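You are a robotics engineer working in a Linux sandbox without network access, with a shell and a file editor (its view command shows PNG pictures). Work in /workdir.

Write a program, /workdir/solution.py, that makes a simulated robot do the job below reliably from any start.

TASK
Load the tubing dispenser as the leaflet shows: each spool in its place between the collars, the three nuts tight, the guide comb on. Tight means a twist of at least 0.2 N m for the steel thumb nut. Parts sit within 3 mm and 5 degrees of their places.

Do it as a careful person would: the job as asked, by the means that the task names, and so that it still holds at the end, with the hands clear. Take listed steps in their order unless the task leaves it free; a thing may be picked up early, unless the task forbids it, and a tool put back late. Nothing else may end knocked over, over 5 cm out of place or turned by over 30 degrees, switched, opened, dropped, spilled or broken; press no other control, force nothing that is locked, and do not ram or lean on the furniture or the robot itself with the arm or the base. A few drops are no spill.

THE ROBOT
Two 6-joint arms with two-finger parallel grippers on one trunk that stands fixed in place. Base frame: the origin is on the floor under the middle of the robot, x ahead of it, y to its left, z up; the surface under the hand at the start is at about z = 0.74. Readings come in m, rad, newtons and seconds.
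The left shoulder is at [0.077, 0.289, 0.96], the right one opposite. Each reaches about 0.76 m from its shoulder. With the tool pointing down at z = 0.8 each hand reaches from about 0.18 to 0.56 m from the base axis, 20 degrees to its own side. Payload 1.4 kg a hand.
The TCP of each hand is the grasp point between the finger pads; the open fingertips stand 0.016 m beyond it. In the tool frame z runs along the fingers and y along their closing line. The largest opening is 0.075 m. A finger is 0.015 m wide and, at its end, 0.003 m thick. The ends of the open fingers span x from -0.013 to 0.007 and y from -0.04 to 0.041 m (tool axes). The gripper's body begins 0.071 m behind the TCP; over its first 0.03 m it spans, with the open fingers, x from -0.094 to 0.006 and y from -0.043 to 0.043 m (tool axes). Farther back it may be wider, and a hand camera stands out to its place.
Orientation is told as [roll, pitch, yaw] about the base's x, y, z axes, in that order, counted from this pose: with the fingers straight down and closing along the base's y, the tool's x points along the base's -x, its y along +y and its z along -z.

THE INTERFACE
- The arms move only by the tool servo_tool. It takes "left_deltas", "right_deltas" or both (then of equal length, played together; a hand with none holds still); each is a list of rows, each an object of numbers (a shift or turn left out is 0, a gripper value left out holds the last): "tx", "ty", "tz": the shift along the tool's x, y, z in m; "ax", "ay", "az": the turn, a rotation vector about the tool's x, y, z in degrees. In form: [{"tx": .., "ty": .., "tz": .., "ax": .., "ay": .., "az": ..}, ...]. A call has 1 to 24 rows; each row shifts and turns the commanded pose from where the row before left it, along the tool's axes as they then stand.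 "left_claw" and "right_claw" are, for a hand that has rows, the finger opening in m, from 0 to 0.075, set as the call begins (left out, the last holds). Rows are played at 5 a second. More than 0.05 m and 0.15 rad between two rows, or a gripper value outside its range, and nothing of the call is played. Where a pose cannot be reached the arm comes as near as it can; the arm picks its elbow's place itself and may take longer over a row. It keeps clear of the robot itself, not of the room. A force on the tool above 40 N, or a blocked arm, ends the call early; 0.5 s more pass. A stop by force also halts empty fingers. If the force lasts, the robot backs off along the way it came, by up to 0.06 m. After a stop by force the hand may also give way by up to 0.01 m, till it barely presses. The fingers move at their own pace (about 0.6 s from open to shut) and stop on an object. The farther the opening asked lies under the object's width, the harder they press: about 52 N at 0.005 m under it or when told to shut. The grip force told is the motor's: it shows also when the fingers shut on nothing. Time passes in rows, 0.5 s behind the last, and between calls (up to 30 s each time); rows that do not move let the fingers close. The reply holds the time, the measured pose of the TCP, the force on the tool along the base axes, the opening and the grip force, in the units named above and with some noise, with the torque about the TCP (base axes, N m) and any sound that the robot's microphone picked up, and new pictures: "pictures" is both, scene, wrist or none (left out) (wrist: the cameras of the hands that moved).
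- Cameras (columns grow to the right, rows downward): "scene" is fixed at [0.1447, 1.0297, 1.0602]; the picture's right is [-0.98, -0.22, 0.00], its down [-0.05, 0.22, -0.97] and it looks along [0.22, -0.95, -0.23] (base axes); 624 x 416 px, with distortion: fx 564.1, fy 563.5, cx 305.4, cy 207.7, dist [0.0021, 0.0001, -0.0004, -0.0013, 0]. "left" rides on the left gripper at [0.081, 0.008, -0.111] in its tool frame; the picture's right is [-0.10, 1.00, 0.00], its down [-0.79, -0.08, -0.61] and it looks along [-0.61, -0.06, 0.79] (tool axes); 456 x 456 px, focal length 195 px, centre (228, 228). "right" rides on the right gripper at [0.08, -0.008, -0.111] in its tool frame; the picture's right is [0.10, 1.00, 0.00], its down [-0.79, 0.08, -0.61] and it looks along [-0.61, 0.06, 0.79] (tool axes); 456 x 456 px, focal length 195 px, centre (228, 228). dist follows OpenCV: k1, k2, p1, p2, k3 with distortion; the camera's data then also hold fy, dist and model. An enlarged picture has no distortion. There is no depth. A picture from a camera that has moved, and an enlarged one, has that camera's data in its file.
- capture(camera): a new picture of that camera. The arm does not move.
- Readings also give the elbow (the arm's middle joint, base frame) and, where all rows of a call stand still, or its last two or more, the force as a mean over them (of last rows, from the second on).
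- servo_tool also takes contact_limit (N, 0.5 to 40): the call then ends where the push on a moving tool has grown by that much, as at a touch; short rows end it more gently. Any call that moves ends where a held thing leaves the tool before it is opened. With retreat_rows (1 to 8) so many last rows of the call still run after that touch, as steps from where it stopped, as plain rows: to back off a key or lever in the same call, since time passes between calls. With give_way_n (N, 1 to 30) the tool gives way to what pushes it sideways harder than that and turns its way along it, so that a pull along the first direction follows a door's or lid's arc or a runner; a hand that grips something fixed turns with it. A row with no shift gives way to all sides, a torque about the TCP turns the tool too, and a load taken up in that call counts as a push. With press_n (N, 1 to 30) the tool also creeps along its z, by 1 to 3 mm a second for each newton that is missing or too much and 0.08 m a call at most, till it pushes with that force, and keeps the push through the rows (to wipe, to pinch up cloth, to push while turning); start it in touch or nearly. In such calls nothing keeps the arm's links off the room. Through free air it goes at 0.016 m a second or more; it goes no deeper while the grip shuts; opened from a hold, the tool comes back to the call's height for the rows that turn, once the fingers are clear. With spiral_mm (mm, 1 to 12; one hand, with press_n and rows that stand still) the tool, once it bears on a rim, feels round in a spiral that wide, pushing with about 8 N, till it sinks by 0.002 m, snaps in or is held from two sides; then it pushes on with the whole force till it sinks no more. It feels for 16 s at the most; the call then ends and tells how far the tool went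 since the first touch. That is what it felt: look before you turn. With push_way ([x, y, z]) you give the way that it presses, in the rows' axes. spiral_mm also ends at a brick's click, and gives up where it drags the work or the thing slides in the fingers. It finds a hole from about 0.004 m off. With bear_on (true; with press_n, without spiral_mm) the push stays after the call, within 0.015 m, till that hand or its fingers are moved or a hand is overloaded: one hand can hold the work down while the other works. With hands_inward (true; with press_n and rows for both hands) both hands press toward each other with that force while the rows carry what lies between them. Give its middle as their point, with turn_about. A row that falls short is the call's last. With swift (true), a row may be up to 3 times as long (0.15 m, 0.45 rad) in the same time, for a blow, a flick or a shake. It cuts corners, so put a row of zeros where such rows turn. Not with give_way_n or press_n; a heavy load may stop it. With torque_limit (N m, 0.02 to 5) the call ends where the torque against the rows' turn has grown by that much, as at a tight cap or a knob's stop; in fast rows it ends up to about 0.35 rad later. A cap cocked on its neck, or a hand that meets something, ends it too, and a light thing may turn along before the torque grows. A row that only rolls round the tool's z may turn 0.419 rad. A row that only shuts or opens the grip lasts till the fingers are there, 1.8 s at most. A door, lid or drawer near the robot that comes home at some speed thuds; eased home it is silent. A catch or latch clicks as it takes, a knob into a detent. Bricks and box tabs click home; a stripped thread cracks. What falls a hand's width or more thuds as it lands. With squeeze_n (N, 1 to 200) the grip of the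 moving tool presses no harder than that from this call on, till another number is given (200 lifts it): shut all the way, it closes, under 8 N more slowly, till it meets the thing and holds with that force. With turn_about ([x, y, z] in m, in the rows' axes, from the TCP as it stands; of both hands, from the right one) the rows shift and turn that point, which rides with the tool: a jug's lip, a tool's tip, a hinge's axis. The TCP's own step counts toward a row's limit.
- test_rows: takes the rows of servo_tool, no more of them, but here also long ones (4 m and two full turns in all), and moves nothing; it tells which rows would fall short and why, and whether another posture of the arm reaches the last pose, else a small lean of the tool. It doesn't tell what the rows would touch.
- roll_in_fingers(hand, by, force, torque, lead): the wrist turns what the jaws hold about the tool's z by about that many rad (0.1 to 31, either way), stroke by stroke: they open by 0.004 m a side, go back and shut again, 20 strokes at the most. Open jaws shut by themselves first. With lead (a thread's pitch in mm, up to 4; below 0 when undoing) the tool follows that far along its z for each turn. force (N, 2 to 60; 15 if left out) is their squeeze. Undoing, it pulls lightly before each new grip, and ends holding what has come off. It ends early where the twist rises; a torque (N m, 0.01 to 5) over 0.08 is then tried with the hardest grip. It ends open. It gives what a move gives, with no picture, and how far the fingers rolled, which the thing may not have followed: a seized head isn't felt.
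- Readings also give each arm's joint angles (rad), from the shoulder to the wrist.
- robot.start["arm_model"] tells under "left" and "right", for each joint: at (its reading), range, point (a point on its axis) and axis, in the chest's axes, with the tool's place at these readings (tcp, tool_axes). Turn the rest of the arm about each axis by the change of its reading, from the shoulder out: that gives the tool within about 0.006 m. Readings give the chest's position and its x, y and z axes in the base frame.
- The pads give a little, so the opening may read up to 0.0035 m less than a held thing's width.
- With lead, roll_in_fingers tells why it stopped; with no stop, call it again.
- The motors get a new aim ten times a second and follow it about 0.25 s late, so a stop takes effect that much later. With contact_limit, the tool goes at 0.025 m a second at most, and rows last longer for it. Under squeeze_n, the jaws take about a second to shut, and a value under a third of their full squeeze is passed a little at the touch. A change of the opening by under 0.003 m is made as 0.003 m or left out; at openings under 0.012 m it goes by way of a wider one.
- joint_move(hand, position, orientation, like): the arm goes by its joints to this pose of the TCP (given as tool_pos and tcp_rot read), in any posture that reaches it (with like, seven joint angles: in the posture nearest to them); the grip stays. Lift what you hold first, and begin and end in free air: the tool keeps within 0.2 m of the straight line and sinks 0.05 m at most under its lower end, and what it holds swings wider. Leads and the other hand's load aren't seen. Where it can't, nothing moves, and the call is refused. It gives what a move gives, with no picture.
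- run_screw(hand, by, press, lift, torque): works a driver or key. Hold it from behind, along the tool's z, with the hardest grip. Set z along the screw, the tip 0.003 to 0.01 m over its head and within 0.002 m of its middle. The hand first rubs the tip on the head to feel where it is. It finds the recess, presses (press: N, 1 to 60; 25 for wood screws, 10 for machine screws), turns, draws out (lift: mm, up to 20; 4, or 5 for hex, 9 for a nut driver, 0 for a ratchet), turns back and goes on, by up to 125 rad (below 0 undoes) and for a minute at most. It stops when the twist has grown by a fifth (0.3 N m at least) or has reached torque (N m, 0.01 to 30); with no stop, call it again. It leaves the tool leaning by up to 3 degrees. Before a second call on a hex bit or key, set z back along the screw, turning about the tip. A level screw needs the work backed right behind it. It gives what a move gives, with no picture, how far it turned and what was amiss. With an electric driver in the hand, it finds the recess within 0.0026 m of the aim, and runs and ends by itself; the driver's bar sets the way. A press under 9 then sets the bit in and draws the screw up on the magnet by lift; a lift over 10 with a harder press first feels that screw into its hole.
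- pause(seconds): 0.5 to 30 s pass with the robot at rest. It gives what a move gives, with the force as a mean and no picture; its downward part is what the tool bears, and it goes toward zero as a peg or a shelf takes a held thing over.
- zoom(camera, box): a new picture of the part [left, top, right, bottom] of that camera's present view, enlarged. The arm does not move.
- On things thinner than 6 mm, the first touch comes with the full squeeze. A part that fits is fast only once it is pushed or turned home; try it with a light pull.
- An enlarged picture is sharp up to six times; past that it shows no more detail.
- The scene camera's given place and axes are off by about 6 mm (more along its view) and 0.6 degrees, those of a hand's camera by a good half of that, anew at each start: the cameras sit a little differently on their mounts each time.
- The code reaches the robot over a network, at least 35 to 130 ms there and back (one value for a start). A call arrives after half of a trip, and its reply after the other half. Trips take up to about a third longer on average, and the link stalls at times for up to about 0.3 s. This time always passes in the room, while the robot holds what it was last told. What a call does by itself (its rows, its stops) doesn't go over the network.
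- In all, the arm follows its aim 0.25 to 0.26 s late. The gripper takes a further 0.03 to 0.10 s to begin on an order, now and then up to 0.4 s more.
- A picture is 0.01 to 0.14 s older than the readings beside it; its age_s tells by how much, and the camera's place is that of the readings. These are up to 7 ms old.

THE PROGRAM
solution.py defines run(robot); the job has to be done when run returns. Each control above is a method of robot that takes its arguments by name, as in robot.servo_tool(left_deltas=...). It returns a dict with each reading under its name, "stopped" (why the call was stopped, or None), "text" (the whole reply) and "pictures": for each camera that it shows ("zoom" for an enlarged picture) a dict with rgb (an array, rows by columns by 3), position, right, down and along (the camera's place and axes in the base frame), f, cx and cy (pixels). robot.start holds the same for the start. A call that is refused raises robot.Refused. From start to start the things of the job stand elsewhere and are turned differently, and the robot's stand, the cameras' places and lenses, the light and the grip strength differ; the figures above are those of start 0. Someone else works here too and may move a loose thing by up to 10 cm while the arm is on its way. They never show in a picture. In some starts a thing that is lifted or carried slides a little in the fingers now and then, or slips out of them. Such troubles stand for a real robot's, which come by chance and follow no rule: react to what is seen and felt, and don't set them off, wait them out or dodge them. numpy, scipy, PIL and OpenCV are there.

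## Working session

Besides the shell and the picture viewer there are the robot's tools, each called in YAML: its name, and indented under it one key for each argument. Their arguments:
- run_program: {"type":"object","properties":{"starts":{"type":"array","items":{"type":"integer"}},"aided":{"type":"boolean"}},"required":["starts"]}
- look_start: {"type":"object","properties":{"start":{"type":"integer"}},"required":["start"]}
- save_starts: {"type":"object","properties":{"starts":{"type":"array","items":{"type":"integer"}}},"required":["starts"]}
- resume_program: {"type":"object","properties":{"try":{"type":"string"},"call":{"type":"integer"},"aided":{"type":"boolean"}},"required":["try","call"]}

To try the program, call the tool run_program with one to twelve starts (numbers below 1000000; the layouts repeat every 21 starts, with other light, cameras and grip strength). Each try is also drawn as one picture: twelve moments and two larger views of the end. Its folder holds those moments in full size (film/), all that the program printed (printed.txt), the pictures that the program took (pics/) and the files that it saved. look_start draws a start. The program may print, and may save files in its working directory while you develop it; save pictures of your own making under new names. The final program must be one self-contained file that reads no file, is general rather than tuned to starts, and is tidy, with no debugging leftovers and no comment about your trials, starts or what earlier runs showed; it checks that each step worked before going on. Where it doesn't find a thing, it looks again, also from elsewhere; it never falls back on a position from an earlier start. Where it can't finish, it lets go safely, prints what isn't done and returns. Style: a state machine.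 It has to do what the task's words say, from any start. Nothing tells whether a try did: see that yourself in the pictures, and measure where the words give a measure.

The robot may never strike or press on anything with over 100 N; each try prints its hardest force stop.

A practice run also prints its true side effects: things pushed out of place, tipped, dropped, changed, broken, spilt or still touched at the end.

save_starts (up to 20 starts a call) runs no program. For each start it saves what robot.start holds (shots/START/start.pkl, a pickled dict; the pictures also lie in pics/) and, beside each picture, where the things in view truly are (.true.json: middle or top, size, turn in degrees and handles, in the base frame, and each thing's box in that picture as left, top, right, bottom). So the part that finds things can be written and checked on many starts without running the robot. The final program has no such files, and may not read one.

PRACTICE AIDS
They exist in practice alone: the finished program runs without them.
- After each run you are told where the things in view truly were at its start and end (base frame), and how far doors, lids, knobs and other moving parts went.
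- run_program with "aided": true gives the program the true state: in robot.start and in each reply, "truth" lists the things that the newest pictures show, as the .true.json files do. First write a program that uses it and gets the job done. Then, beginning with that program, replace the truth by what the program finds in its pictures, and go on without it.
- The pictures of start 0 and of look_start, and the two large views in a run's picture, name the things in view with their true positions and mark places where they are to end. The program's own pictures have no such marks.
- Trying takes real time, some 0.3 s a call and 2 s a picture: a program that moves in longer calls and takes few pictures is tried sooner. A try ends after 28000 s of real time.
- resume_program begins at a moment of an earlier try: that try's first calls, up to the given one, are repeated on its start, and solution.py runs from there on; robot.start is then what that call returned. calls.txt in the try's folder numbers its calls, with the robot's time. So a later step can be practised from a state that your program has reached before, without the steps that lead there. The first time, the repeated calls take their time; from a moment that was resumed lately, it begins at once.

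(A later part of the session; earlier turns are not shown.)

```bash
cd /workdir; cat runs/007_start16/printed.txt
```

```text
posture [ 0.4  0.3  1.7  0.8  1.6 -0. ]
step1 [  5.   15.3 -17.   -6.6   8.7   9.5] [-2.8, -1.9, -0.6] [-0.02, 0.04, 0.08]
step1 [  6.2  16.6 -19.6  -1.4  11.4  11.7] [-2.3, -0.4, -1.2] [0.02, 0.01, 0.0]
step1 [  6.5  11.9 -14.1   4.1   9.3  11.2] [-2.8, -1.4, -0.8] [0.02, 0.01, 0.03]
step1 [ 4.6  8.7 -7.9  3.3  6.9 10.6] [-2.3, -2.2, -0.7] [0.02, -0.01, 0.05]
step1 [  5.6  11.8 -12.4   8.7  10.9  10.7] [-2.2, -0.6, -0.3] [0.05, 0.0, 0.01]
step1 [  6.9  16.6 -17.2  12.8   8.7  13.1] [-1.1, -1.0, -0.7] [0.05, -0.03, 0.04]
step1 [ 6.5  8.4 -6.7  7.6  7.1  9.1] [-0.7, -1.7, -0.9] [0.03, 0.0, 0.06]
step1 [  8.3  13.2 -11.8  11.9  10.7  13.9] [-0.7, -1.1, -0.1] [0.03, -0.01, 0.02]
step1 [ 7.1  8.8 -6.   5.7  6.7 12. ] [-3.2, -1.6, -0.7] [0.04, -0.01, 0.02]
step1 [  6.3  13.6 -10.7   9.5  10.9  12.4] [-0.9, -1.7, -0.4] [0.01, -0.04, 0.02]
step1 [ 5.6  8.6 -4.2  3.   6.7  6.2] [-1.9, -1.6, -1.0] [0.02, -0.02, 0.03]
step1 [ 7.6 12.5 -9.1  7.1 10.3 11.1] [-1.9, -0.8, -0.9] [0.02, 0.0, 0.03]
step1 [ 6.8  8.  -2.8  3.2  6.7  9.5] [-3.0, -1.9, 0.0] [0.03, -0.05, 0.01]
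step1 [ 5.4 10.6 -7.1  6.8  8.7  9.3] [-2.2, -1.2, -1.1] [0.03, 0.0, -0.01]
step1 [ 7.7  9.1 -5.2  4.5  8.1 10.6] [-2.7, -1.6, -1.2] [0.02, -0.02, 0.06]
step1 [ 9.4 13.8 -9.8  8.4 10.6 15.3] [-1.6, -2.1, -1.3] [0.02, 0.0, 0.01]
step-1 [ 7.6  9.6 -5.6  5.4  8.7 12.5] [-1.6, -1.2, 0.5] [0.0, -0.07, 0.01]
step-1 [ 4.9  5.3 -1.   0.1  3.9  6.9] [-1.9, -0.8, -0.8] [0.04, -0.05, 0.01]
step-1 [ 3.6 -0.1  4.8 -4.4  1.1  4.6] [-1.4, -0.1, -0.8] [0.02, 0.0, 0.0]
step-1 [ 2.3 -4.6  9.5 -8.6 -2.   1.3] [-0.1, 0.0, -0.6] [0.02, 0.03, -0.01]
step-1 [ 1.5 -9.9 11.5 -6.2 -1.9 -1.5] [0.4, 0.5, -0.1] [0.0, -0.01, -0.01]
step-1 [  0.2 -14.4  16.2 -10.4  -4.7  -3.9] [1.3, 0.1, 0.7] [-0.01, -0.01, 0.03]
step-1 [ -0.7 -17.9  16.8 -12.6  -3.8  -3.9] [3.1, 1.4, 0.7] [-0.03, 0.03, 0.01]
step-1 [ -1.9 -19.   16.5 -14.   -4.5  -6.1] [2.1, 1.9, 1.4] [0.0, 0.03, -0.04]
step-1 [ -3.1 -22.5  19.3 -17.3  -7.8  -3.6] [2.4, 1.2, 0.7] [-0.05, 0.04, -0.04]
step-1 [ -2.  -17.   13.9 -14.5  -5.7  -6.5] [1.9, 1.4, 0.0] [-0.02, 0.01, 0.03]
step-1 [ -3.7 -21.9  18.7 -18.4  -8.6  -9.3] [2.3, 0.5, 0.2] [-0.01, 0.0, 0.0]
step-1 [ -6.1 -16.    8.8 -11.3 -12.7  -9.8] [1.2, 1.7, 0.6] [-0.05, 0.01, -0.06]
step-1 [ -5.3 -21.   13.  -14.5 -14.8 -10.1] [1.0, 0.8, 0.7] [-0.01, 0.03, -0.06]
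step-1 [ -3.  -20.2  12.9 -12.3  -9.   -8.1] [2.2, -0.1, -0.1] [-0.05, -0.01, -0.02]
step-1 [ -3.9 -21.4  17.4 -15.7 -11.5 -10.1] [1.2, 1.9, 0.4] [0.0, -0.03, -0.01]
step-1 [ -2.3 -18.5  11.7 -11.1  -7.8 -11.7] [1.4, 0.8, 1.0] [-0.03, 0.02, -0.07]
step1 [ -0.  -13.3   6.5  -7.   -4.7  -8.4] [0.7, 1.9, 0.2] [-0.02, -0.02, -0.06]
step1 [ 0.4 -8.3  0.7 -2.2 -2.9 -6. ] [1.2, -0.3, -0.4] [-0.01, -0.05, -0.04]
step1 [ 2.2 -3.5 -4.1  1.8 -0.  -3.2] [-1.1, 0.0, 0.5] [0.01, 0.0, 0.0]
step1 [ 3.   1.  -4.8  2.   2.6 -1.3] [-0.8, 0.0, -0.1] [-0.01, -0.02, -0.01]
step1 [ 4.8  5.9 -9.6  5.9  5.5  1.5] [-1.2, -1.5, -1.2] [0.05, -0.02, 0.02]
step1 [ 4.2  8.4 -7.9  6.8  4.   5.8] [-2.6, -0.7, -1.0] [0.01, -0.01, 0.04]
step1 [  5.9  12.8 -11.7  10.1   7.3   3.9] [-1.7, -0.6, -0.2] [-0.01, -0.04, -0.01]
step1 [ 5.2  9.5 -8.2  8.2  3.9  6.2] [-1.8, -1.8, 0.3] [0.02, -0.06, 0.02]
step1 [  7.   14.4 -12.7  11.7   6.9   9. ] [-1.9, -1.6, -0.6] [0.03, 0.01, 0.02]
step1 [ 7.   8.4 -4.7  4.7 10.2  4.5] [-1.7, -0.9, 0.0] [-0.01, 0.0, 0.04]
step1 [ 5.9  6.6 -2.9  2.7  6.8  3.6] [-2.5, -1.9, -1.1] [0.02, -0.05, 0.04]
step1 [ 8.  11.3 -7.4  6.5  9.9  6.7] [-3.1, -1.3, -1.2] [0.03, -0.01, 0.06]
step1 [  9.8  15.9 -13.5  12.   12.8   9.5] [-1.0, -0.8, 0.4] [0.01, -0.01, 0.01]
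step1 [ 9.6 11.7 -8.2  7.9 10.7  9.4] [-1.3, -1.6, -0.8] [0.04, -0.03, 0.04]
step1 [ 11.1  14.9 -13.7  12.2  13.6  12. ] [-2.1, -0.8, -0.4] [-0.01, -0.03, 0.04]
step1 [ 7.3  9.4 -4.8  3.7  9.6  8.5] [-2.0, -1.7, -0.7] [0.07, -0.01, 0.07]
big-1 [ -4.7 -20.5  13.3 -13.5  -8.   -4.8] [2.0, 0.6, 0.1] [-0.02, 0.05, -0.03]
  rest [ -5.3 -20.3  13.1 -13.3 -10.2  -5.4] [1.7, 1.2, 1.4] [-0.03, 0.03, -0.02]
big1 [  8.   16.9 -11.2   9.6   5.8   9.2] [-2.0, -1.2, 0.6] [0.04, -0.04, 0.0]
  rest [  7.7  16.3 -10.1   9.1   6.3  10.8] [-0.6, -2.3, -0.2] [-0.02, -0.02, 0.0]
big-1 [ -5.8 -22.9  16.5 -13.2  -9.   -4.9] [2.3, 1.5, 0.3] [-0.04, 0.04, -0.01]
  rest [ -5.6 -22.8  16.  -12.7  -9.   -4.7] [2.4, 1.7, 0.1] [0.01, -0.01, 0.01]
big1 [  8.2  17.9 -10.9   7.3   8.7  12.2] [-2.0, -0.4, 0.0] [0.0, -0.01, 0.01]
  rest [ 8.  17.4 -9.8  6.8  8.7 12.1] [-2.4, -1.0, -1.4] [0.03, -0.01, 0.02]
big-1 [ -5.7 -25.5  21.7 -15.8  -9.1 -11.4] [3.4, 1.6, -0.4] [-0.04, 0.02, -0.06]
  rest [ -5.4 -25.4  21.5 -15.8  -9.  -11.2] [2.7, 0.7, 1.0] [-0.01, 0.02, 0.0]
big1 [ 5.9  8.5  2.2 -0.6  3.4  1.5] [-2.6, -0.9, -0.2] [0.02, 0.0, 0.04]
  rest [ 5.5 10.1  0.2  1.8  3.6  2. ] [-1.5, -2.4, -0.8] [-0.01, -0.03, 0.05]
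posture [ 0.4  0.6  1.3  0.4  1.5 -0. ]
step1 [ -0.5  11.6 -10.5  -4.4  -2.8  -4.5] [-2.5, -0.1, 0.6] [0.0, 0.03, -0.05]
step1 [ -0.3  13.5 -10.2   3.5  -3.   -2.9] [-1.5, -0.7, -0.7] [-0.01, 0.0, 0.02]
step1 [  0.8  15.  -12.    5.8   0.1   0.2] [-3.0, -1.1, 0.3] [0.0, -0.05, 0.0]
step1 [  1.7  19.5 -16.6   9.9   2.3   2.4] [-2.4, 0.3, -0.1] [-0.01, 0.02, 0.0]
step1 [ 1.7 12.1 -9.8  4.6  1.7  4.2] [-1.9, -0.7, -0.3] [0.03, -0.03, 0.06]
step1 [  3.   16.9 -14.9   8.9   4.2   6.7] [-2.6, -1.1, -0.3] [0.03, -0.01, 0.01]
step1 [ 4.9 12.9 -3.9 -2.   5.7 10.5] [-2.9, -1.4, -0.5] [-0.01, 0.0, 0.02]
step1 [ 6.7 18.  -9.   2.  10.5 13.3] [-2.1, -1.3, -0.6] [-0.01, -0.01, 0.04]
step1 [  6.1  17.3 -12.1   4.8   4.5   8. ] [-2.6, -0.5, -0.5] [0.02, -0.03, 0.05]
step1 [  5.1  19.8 -13.9   6.1   4.7   8.1] [-1.4, -0.8, -0.1] [0.0, 0.04, 0.03]
step1 [  7.4  18.7 -14.8   6.1   8.    6.3] [-2.5, -1.3, -1.0] [-0.01, -0.03, 0.05]
step1 [  6.   17.9 -15.1   9.3   6.4   7.5] [-1.9, -0.9, -0.8] [-0.01, -0.03, 0.03]
step1 [  5.9  14.7 -10.5   2.9   6.    9. ] [-4.9, -3.3, -0.7] [0.03, -0.05, 0.03]
step1 [  4.8  20.3 -17.2   9.9   5.9   9.7] [-3.6, -2.4, -0.3] [0.01, 0.01, 0.03]
step1 [  6.8  23.3 -20.1  11.9   8.9  12.7] [-2.6, -1.1, -0.3] [0.01, -0.01, 0.04]
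step1 [  5.9  18.5 -14.3   7.9   9.   13.5] [-2.8, -1.1, -0.3] [-0.01, -0.04, 0.04]
step-1 [ 3.6 14.5 -5.7  1.2  5.7 10.3] [-2.3, -2.2, -0.9] [0.02, -0.04, 0.05]
step-1 [ 1.9  8.9  0.7 -3.6  3.   7.6] [-1.7, -1.5, 0.3] [0.02, 0.01, 0.01]
step-1 [ 0.5  5.4  3.5 -4.8  0.3  5. ] [-0.7, -1.2, 1.3] [-0.01, 0.0, 0.06]
step-1 [ -0.3  -0.1  10.8 -10.7  -1.8   2.9] [0.7, 0.3, 0.8] [0.0, -0.02, 0.02]
step-1 [ -1.5  -5.   15.7 -14.6  -5.6  -1. ] [0.6, 0.7, 0.1] [-0.01, 0.03, 0.03]
step-1 [ -2.   -9.8  13.8 -10.9  -7.6  -2.9] [2.9, 0.7, 0.8] [-0.02, 0.01, -0.04]
step-1 [ -3.4 -13.9  17.3 -14.4 -11.6  -6.9] [-0.2, 1.0, 0.7] [-0.02, 0.02, 0.02]
step-1 [ -3.9 -18.2   7.8  -7.5  -8.9  -5.9] [2.7, 1.1, -0.1] [0.0, 0.04, -0.05]
step-1 [ -5.4 -20.4  12.2 -11.8 -12.9 -10. ] [0.9, 1.2, 1.1] [-0.04, 0.04, -0.06]
step-1 [ -4.6 -19.4   7.4  -7.  -12.  -10.9] [-0.4, 0.7, -0.1] [0.0, -0.04, -0.04]
step-1 [ -4.1 -23.6  12.6 -12.  -12.3 -12.1] [1.7, 0.6, -0.4] [0.01, 0.01, -0.04]
step-1 [ -5.6 -25.8  18.4 -16.5 -11.9 -14.7] [2.3, 2.1, 0.5] [0.01, 0.05, -0.04]
step-1 [ -5.2 -22.5  13.4 -11.9  -8.7  -5.8] [1.8, 0.8, -0.6] [0.02, -0.05, -0.03]
step-1 [ -4.1 -25.1  19.8 -17.8  -8.9  -8. ] [2.0, 1.1, -0.3] [0.02, 0.01, -0.04]
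step-1 [ -4.2 -22.7  15.8 -17.2  -8.6  -9.7] [2.4, 1.4, 0.0] [-0.03, 0.04, -0.03]
step-1 [ -3.4 -28.   21.7 -21.8 -10.1 -12.1] [1.9, 1.7, 0.0] [-0.03, 0.01, 0.01]
step1 [ -1.3 -22.9  16.5 -17.7  -6.9  -8.9] [1.6, 1.9, -0.5] [0.01, 0.03, -0.03]
step1 [  0.4 -16.7   8.4  -9.9  -4.2  -6.2] [1.9, 1.1, -0.2] [0.01, 0.02, -0.08]
step1 [  1.5 -11.7   2.3  -4.7  -1.8  -3.9] [1.3, 0.7, -0.4] [-0.02, 0.03, -0.02]
step1 [ 1.8 -6.4 -0.9 -5.9  2.4 -0.6] [-1.3, -0.6, -0.8] [-0.04, -0.02, -0.02]
step1 [ 3.8 -1.3 -5.6 -2.3  5.4  2.4] [-0.5, 0.6, -1.2] [-0.01, 0.03, 0.01]
step1 [  3.8   3.1 -10.1   1.8   5.6   2.4] [1.2, -0.6, -0.4] [0.0, 0.03, -0.01]
step1 [  5.2   7.8 -10.2  -0.7   7.5   4.3] [-1.7, -1.6, -0.4] [0.0, -0.01, 0.01]
step1 [  4.9  11.6 -10.7   4.    6.6   4.2] [-2.5, -1.9, -0.8] [0.03, -0.02, 0.04]
step1 [ 7.  15.2 -9.   3.8 10.7  7.2] [-2.6, -1.5, -1.0] [-0.03, 0.01, 0.08]
step1 [  8.6  19.8 -13.7   7.9  13.4   9.9] [-2.1, -0.5, 0.1] [0.0, 0.01, 0.08]
step1 [  7.6  16.7 -10.4   4.7  12.3  10.8] [-2.4, -0.7, -0.3] [-0.02, 0.01, 0.06]
step1 [ 6.5 10.1  1.7 -1.8  6.4  6.4] [1.5, 0.5, 0.1] [-0.02, 0.0, 0.04]
step1 [ 6.6 15.3 -6.   4.7  8.1  8. ] [0.2, -0.2, 0.3] [-0.04, -0.01, 0.04]
step1 [ 5.5 15.9 -5.  -1.9  7.1  8.8] [-2.0, -1.6, 0.4] [-0.02, -0.03, 0.02]
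step1 [  4.6  20.8 -11.    3.2   8.1   9.6] [-1.3, -0.4, -0.2] [0.0, -0.01, 0.08]
step1 [ 5.6 15.6 -8.7  1.1  8.4 11.8] [-1.8, -1.5, -0.3] [0.02, 0.01, 0.05]
big-1 [ -7.5 -29.9  23.1 -25.3  -7.   -7.4] [3.2, 2.0, 0.8] [-0.03, 0.01, -0.05]
  rest [ -7.7 -29.7  22.8 -25.1  -8.4  -9. ] [3.3, 1.6, 0.2] [0.0, 0.02, -0.02]
big1 [ 3.9 19.5 -2.2  3.6  3.1  1.8] [-0.3, -0.6, 0.1] [0.01, -0.01, 0.07]
  rest [ 3.7 17.4  1.1  0.4  3.   1.6] [-3.0, -0.7, -0.6] [0.01, -0.01, 0.01]
big-1 [ -7.5 -32.8  17.  -16.3  -6.3  -8.8] [1.4, 1.7, -0.8] [0.0, 0.02, -0.03]
  rest [ -7.2 -32.9  17.7 -16.8  -6.1  -8.6] [2.7, 1.9, 0.7] [0.0, 0.05, -0.07]
big1 [ 6.  16.5 -3.8  3.3  7.3  4. ] [-2.5, -0.6, 0.1] [0.01, -0.01, 0.01]
  rest [ 5.5 16.6 -3.6  3.   7.   3.7] [-2.6, -2.4, 0.6] [0.02, -0.01, 0.01]
big-1 [ -7.5 -27.9  18.3 -16.4  -7.2 -11.2] [1.8, 1.0, 0.4] [0.0, 0.02, -0.04]
  rest [ -7.1 -27.9  18.7 -16.8  -6.9 -10.9] [2.1, 1.5, -0.5] [0.01, 0.01, -0.01]
big1 [ 2.9 21.7 -8.7 10.9  1.1  1.8] [-3.1, -2.1, -1.5] [0.05, -0.06, 0.02]
  rest [ 2.3 20.9 -7.6  9.6  2.1  2.8] [-2.7, -1.6, 0.5] [0.02, -0.05, 0.05]
```

```bash
cd /workdir; ls; ls dev; cat dev/kin.py; echo ------; cat dev/base1.py | sed -n '1,200p' | tail -n 80; echo -----; cat dev/lay.py; cat dev/util.py
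```

```text
dev
pics
runs
shots
solution.py
start0
tmp
ba0.py
base0.py
base1.py
err0.py
err1.py
fit0.py
kin.py
lay.py
mont.py
reach.py
util.py
import numpy as np
from scipy.spatial.transform import Rotation as Rot
Z=np.array([0,0,1.])
R0=np.diag([-1.,1.,-1.])
LO=np.array([-2.583,-1.536,0.035,-1.536,0.035,-2.059]); HI=np.array([3.019,2.059,3.054,1.536,3.107,2.059])
L1,L2,L3,L4,BEND=0.02,0.264,0.2522,0.0741,0.2402
TCP=np.array([0.0439,0,0.1662])
def rot(v): return Rot.from_rotvec(v).as_matrix()
def grip(yaw,tilt,roll=0): # degrees; tilt>0: fingers point forward
    return rot(Z*np.radians(yaw))@rot([np.radians(roll),0,0])@rot([0,-np.radians(tilt),0])@R0
def fk(q,h,full=False):
    s=-1 if h=='left' else 1
    az=s*q[0]; u=np.array([np.cos(az),np.sin(az),0]); n=np.cross(Z,u)
    B=np.array([0.06,-s*0.3,0.96]); S=B+L1*u
    E=S+L2*(np.sin(q[1])*u+np.cos(q[1])*Z)
    a=q[1]+q[2]-BEND; J=E+L3*(np.sin(a)*u+np.cos(a)*Z)
    a=q[1]+q[2]+q[3]; d=np.sin(a)*u+np.cos(a)*Z; e=-np.cos(a)*u+np.sin(a)*Z
    W=J+L4*d
    R=rot(-s*e*(q[4]-np.pi/2))@np.stack([-e,n,d],1)@rot(Z*s*q[5])
    p=W+R@TCP
    if full: return p,R,np.array([B,S,E,J,W,W]),np.array([s*Z,n,n,n,-s*e,s*R[:,2]])
    return p,R
def ik(p,R,h):
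    s=-1 if h=='left' else 1
    W=p-R@TCP-np.array([0.06,-s*0.3,0.96])
    az=np.arctan2(W[1],W[0]); u=np.array([np.cos(az),np.sin(az),0]); n=np.cross(Z,u)
    z=R[:,2]
    a=np.arctan2(z@u,z[2])%(2*np.pi); d=np.sin(a)*u+np.cos(a)*Z; e=-np.cos(a)*u+np.sin(a)*Z
    b=np.arcsin(np.clip(z@n,-1,1))
    r,hh=W@u-L1-L4*np.sin(a),W[2]-L4*np.cos(a)
    D=np.hypot(r,hh); slack=L2+L3-D
    g=np.arccos(np.clip((D*D-L2*L2-L3*L3)/(2*L2*L3),-1,1))
    q2=np.arctan2(r,hh)-np.arctan2(L3*np.sin(g),L2+L3*np.cos(g))
    q4=g+BEND
    M=(rot(e*b)@np.stack([-e,n,d],1)).T@R
    q=np.array([s*az,q2,q4,a-q2-q4,np.pi/2-s*b,s*np.arctan2(M[1,0],M[0,0])])
    return q,slack
def margin(p,R,h):
    q,sl=ik(np.array(p,float),R,h)
    return min(sl,0.15*np.min(q-LO),0.15*np.min(HI-q))
------
import numpy as np
from scipy.spatial.transform import Rotation as Rot
Z=np.array([0,0,1.])
R0=np.diag([-1.,1.,-1.])
LO=np.array([-2.583,-1.536,0.035,-1.536,0.035,-2.059]); HI=np.array([3.019,2.059,3.054,1.536,3.107,2.059])
L1,L2,L3,L4,BEND=0.02,0.264,0.2522,0.0741,0.2402
TCP=np.array([0.0439,0,0.1662])
def rot(v): return Rot.from_rotvec(v).as_matrix()
def grip(yaw,tilt,roll=0): # degrees; tilt>0: fingers point forward
    return rot(Z*np.radians(yaw))@rot([np.radians(roll),0,0])@rot([0,-np.radians(tilt),0])@R0
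def fk(q,h,full=False):
    s=-1 if h=='left' else 1
    az=s*q[0]; u=np.array([np.cos(az),np.sin(az),0]); n=np.cross(Z,u)
    B=np.array([0.06,-s*0.3,0.96]); S=B+L1*u
    E=S+L2*(np.sin(q[1])*u+np.cos(q[1])*Z)
    a=q[1]+q[2]-BEND; J=E+L3*(np.sin(a)*u+np.cos(a)*Z)
    a=q[1]+q[2]+q[3]; d=np.sin(a)*u+np.cos(a)*Z; e=-np.cos(a)*u+np.sin(a)*Z
    W=J+L4*d
    R=rot(-s*e*(q[4]-np.pi/2))@np.stack([-e,n,d],1)@rot(Z*s*q[5])
    p=W+R@TCP
    if full: return p,R,np.array([B,S,E,J,W,W]),np.array([s*Z,n,n,n,-s*e,s*R[:,2]])
    return p,R
def ik(p,R,h):
    s=-1 if h=='left' else 1
    W=p-R@TCP-np.array([0.06,-s*0.3,0.96])
    az=np.arctan2(W[1],W[0]); u=np.array([np.cos(az),np.sin(az),0]); n=np.cross(Z,u)
    z=R[:,2]
    a=np.arctan2(z@u,z[2])%(2*np.pi); d=np.sin(a)*u+np.cos(a)*Z; e=-np.cos(a)*u+np.sin(a)*Z
    b=np.arcsin(np.clip(z@n,-1,1))
    r,hh=W@u-L1-L4*np.sin(a),W[2]-L4*np.cos(a)
    D=np.hypot(r,hh); slack=L2+L3-D
    g=np.arccos(np.clip((D*D-L2*L2-L3*L3)/(2*L2*L3),-1,1))
    q2=np.arctan2(r,hh)-np.arctan2(L3*np.sin(g),L2+L3*np.cos(g))
    q4=g+BEND
    M=(rot(e*b)@np.stack([-e,n,d],1)).T@R
    q=np.array([s*az,q2,q4,a-q2-q4,np.pi/2-s*b,s*np.arctan2(M[1,0],M[0,0])])
    return q,slack
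def margin(p,R,h):
    q,sl=ik(np.array(p,float),R,h)
    return min(sl,0.15*np.min(q-LO),0.15*np.min(HI-q))
import time, pickle
def pose(r, h):
    return np.array(r[h+'_tool_pos']), Rot.from_euler('xyz', r[h+'_tcp_rot']).as_matrix() @ R0
def joints(r,h): return np.delete(r[h+'_joint angles'],2)
class Arm:
    def __init__(s, robot, h):
        s.robot, s.h, s.r = robot, h, robot.start
        s.cmd = pose(s.r, h)
    def ok(s,p,R,m=0.01):
        p0,Ra=s.cmd; rv=Rot.from_matrix(Ra.T@R).as_rotvec()
        return all(margin(p0+(np.array(p)-p0)*t,Ra@rot(rv*t),s.h)>m for t in np.linspace(0.05,1,20))
    def goto(s, p, R, step=0.03, **kw):
        p0, Ra = s.cmd
        p = np.array(p, float)
        rv = Rot.from_matrix(Ra.T @ R).as_rotvec()
        n = int(max(1, np.ceil(np.linalg.norm(p-p0)/step), np.ceil(np.linalg.norm(rv)/0.12)))
        rows = []
        for i in range(n):
            Ri = Ra @ Rot.from_rotvec(rv*i/n).as_matrix()
            d = Ri.T @ (p-p0)/n
            a = np.degrees(rv/n)
            rows.append(dict(tx=d[0], ty=d[1], tz=d[2], ax=a[0], ay=a[1], az=a[2]))
        rows = [{k: float(v) for k, v in r.items()} for r in rows] + [{}]
        for i in range(0, len(rows), 24):
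            s.r = s.robot.servo_tool(**{s.h+'_deltas': rows[i:i+24]}, **kw)
            if s.r['stopped']: print('STOP',s.r['stopped'])
        s.cmd = (p, R)
        return s.r
-----
import pickle, numpy as np, cv2, json
def load(s): return pickle.load(open(f'/workdir/shots/{s}/start.pkl','rb'))
def truth(s):
    T={}
    for c in ['scene','left','right']:
        for t in json.load(open(f'/workdir/shots/{s}/pics/000_{c}.true.json'))['things']:
            T[(t['name'],tuple(t['centre']))]=t
    return list(T.values())
def ortho(pic,z,x0=0.1,x1=0.85,y0=-0.55,y1=0.65,res=0.002):
    xs=np.arange(x1,x0,-res); ys=np.arange(y1,y0,-res)
    X,Y=np.meshgrid(xs,ys,indexing='ij')
    P=np.stack([X,Y,np.full_like(X,z)],-1)-pic['position']
    d=P@pic['along']
    u=pic['cx']+pic['f']*(P@pic['right'])/d; v=pic['cy']+pic['f']*(P@pic['down'])/d
    u[d<0.01]=-10
    return cv2.remap(pic['rgb'],u.astype(np.float32),v.astype(np.float32),cv2.INTER_LINEAR),X,Y
if __name__=='__main__':
    from PIL import Image
    W=Image.new('RGB',(600*3,375*4))
    W2=Image.new('RGB',(600*3,375*4))
    out={}
    for s in range(20):
        d=load(s)
        im,X,Y=ortho(d['pictures']['scene'],0.752)
        hsv=cv2.cvtColor(im,cv2.COLOR_RGB2HSV)
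        m=((hsv[...,0]>95)&(hsv[...,0]<120)&(hsv[...,1]>70)&(np.abs(Y-0.05)<0.3)).astype(np.uint8)
        m=cv2.morphologyEx(m,cv2.MORPH_CLOSE,np.ones((11,11),np.uint8))
        n,l,st,c=cv2.connectedComponentsWithStats(m)
        k=1+np.argmax(st[1:,4])
        pts=np.stack([X[l==k],Y[l==k]],1).astype(np.float32)
        (cx,cy),(a,b),ang=cv2.minAreaRect(pts)
        if a>b: ang+=90; a,b=b,a
        ang=(ang+90)%180-90
        m=((im[...,0].astype(int)>2*im[...,1].astype(int))&(im[...,0]>60)&(np.abs(Y-0.0)<0.25)).astype(np.uint8)
        n,l,st,c=cv2.connectedComponentsWithStats(m)
        k=1+np.argmax(st[1:,4])
        print(s,'base %.3f %.3f  %.3f x %.3f  yaw %.1f'%(cx,cy,a,b,ang),' comb %.3f %.3f'%(X[l==k].mean(),Y[l==k].mean()))
        out[s]=(cx,cy,ang,X[l==k].mean(),Y[l==k].mean())
        (W if s<10 else W2).paste(Image.fromarray(im),((s%10%3)*600,(s%10//3)*375))
    W.save('tmp/o1.png'); W2.save('tmp/o2.png')
    pickle.dump(out,open('tmp/bases.pkl','wb'))
import json, numpy as np
from PIL import Image
def loadpic(path):
    path=path.replace('.png','')
    d=json.load(open(path+'.json'))
    d={k:(np.array(v) if isinstance(v,list) else v) for k,v in d.items()}
    d['rgb']=np.array(Image.open(path+'.png').convert('RGB'))
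    return d
def ray(p,u,v):
    d=p['along']+p['right']*(u-p['cx'])/p['f']+p['down']*(v-p['cy'])/p['f']
    return d
def onz(p,u,v,z):
    d=ray(p,u,v); return p['position']+d*(z-p['position'][2])/d[2]
def above(p,u,v,xy):
    d=ray(p,u,v); t=np.dot(np.array(xy[:2])-p['position'][:2],d[:2])/np.dot(d[:2],d[:2]); return p['position']+d*t
```

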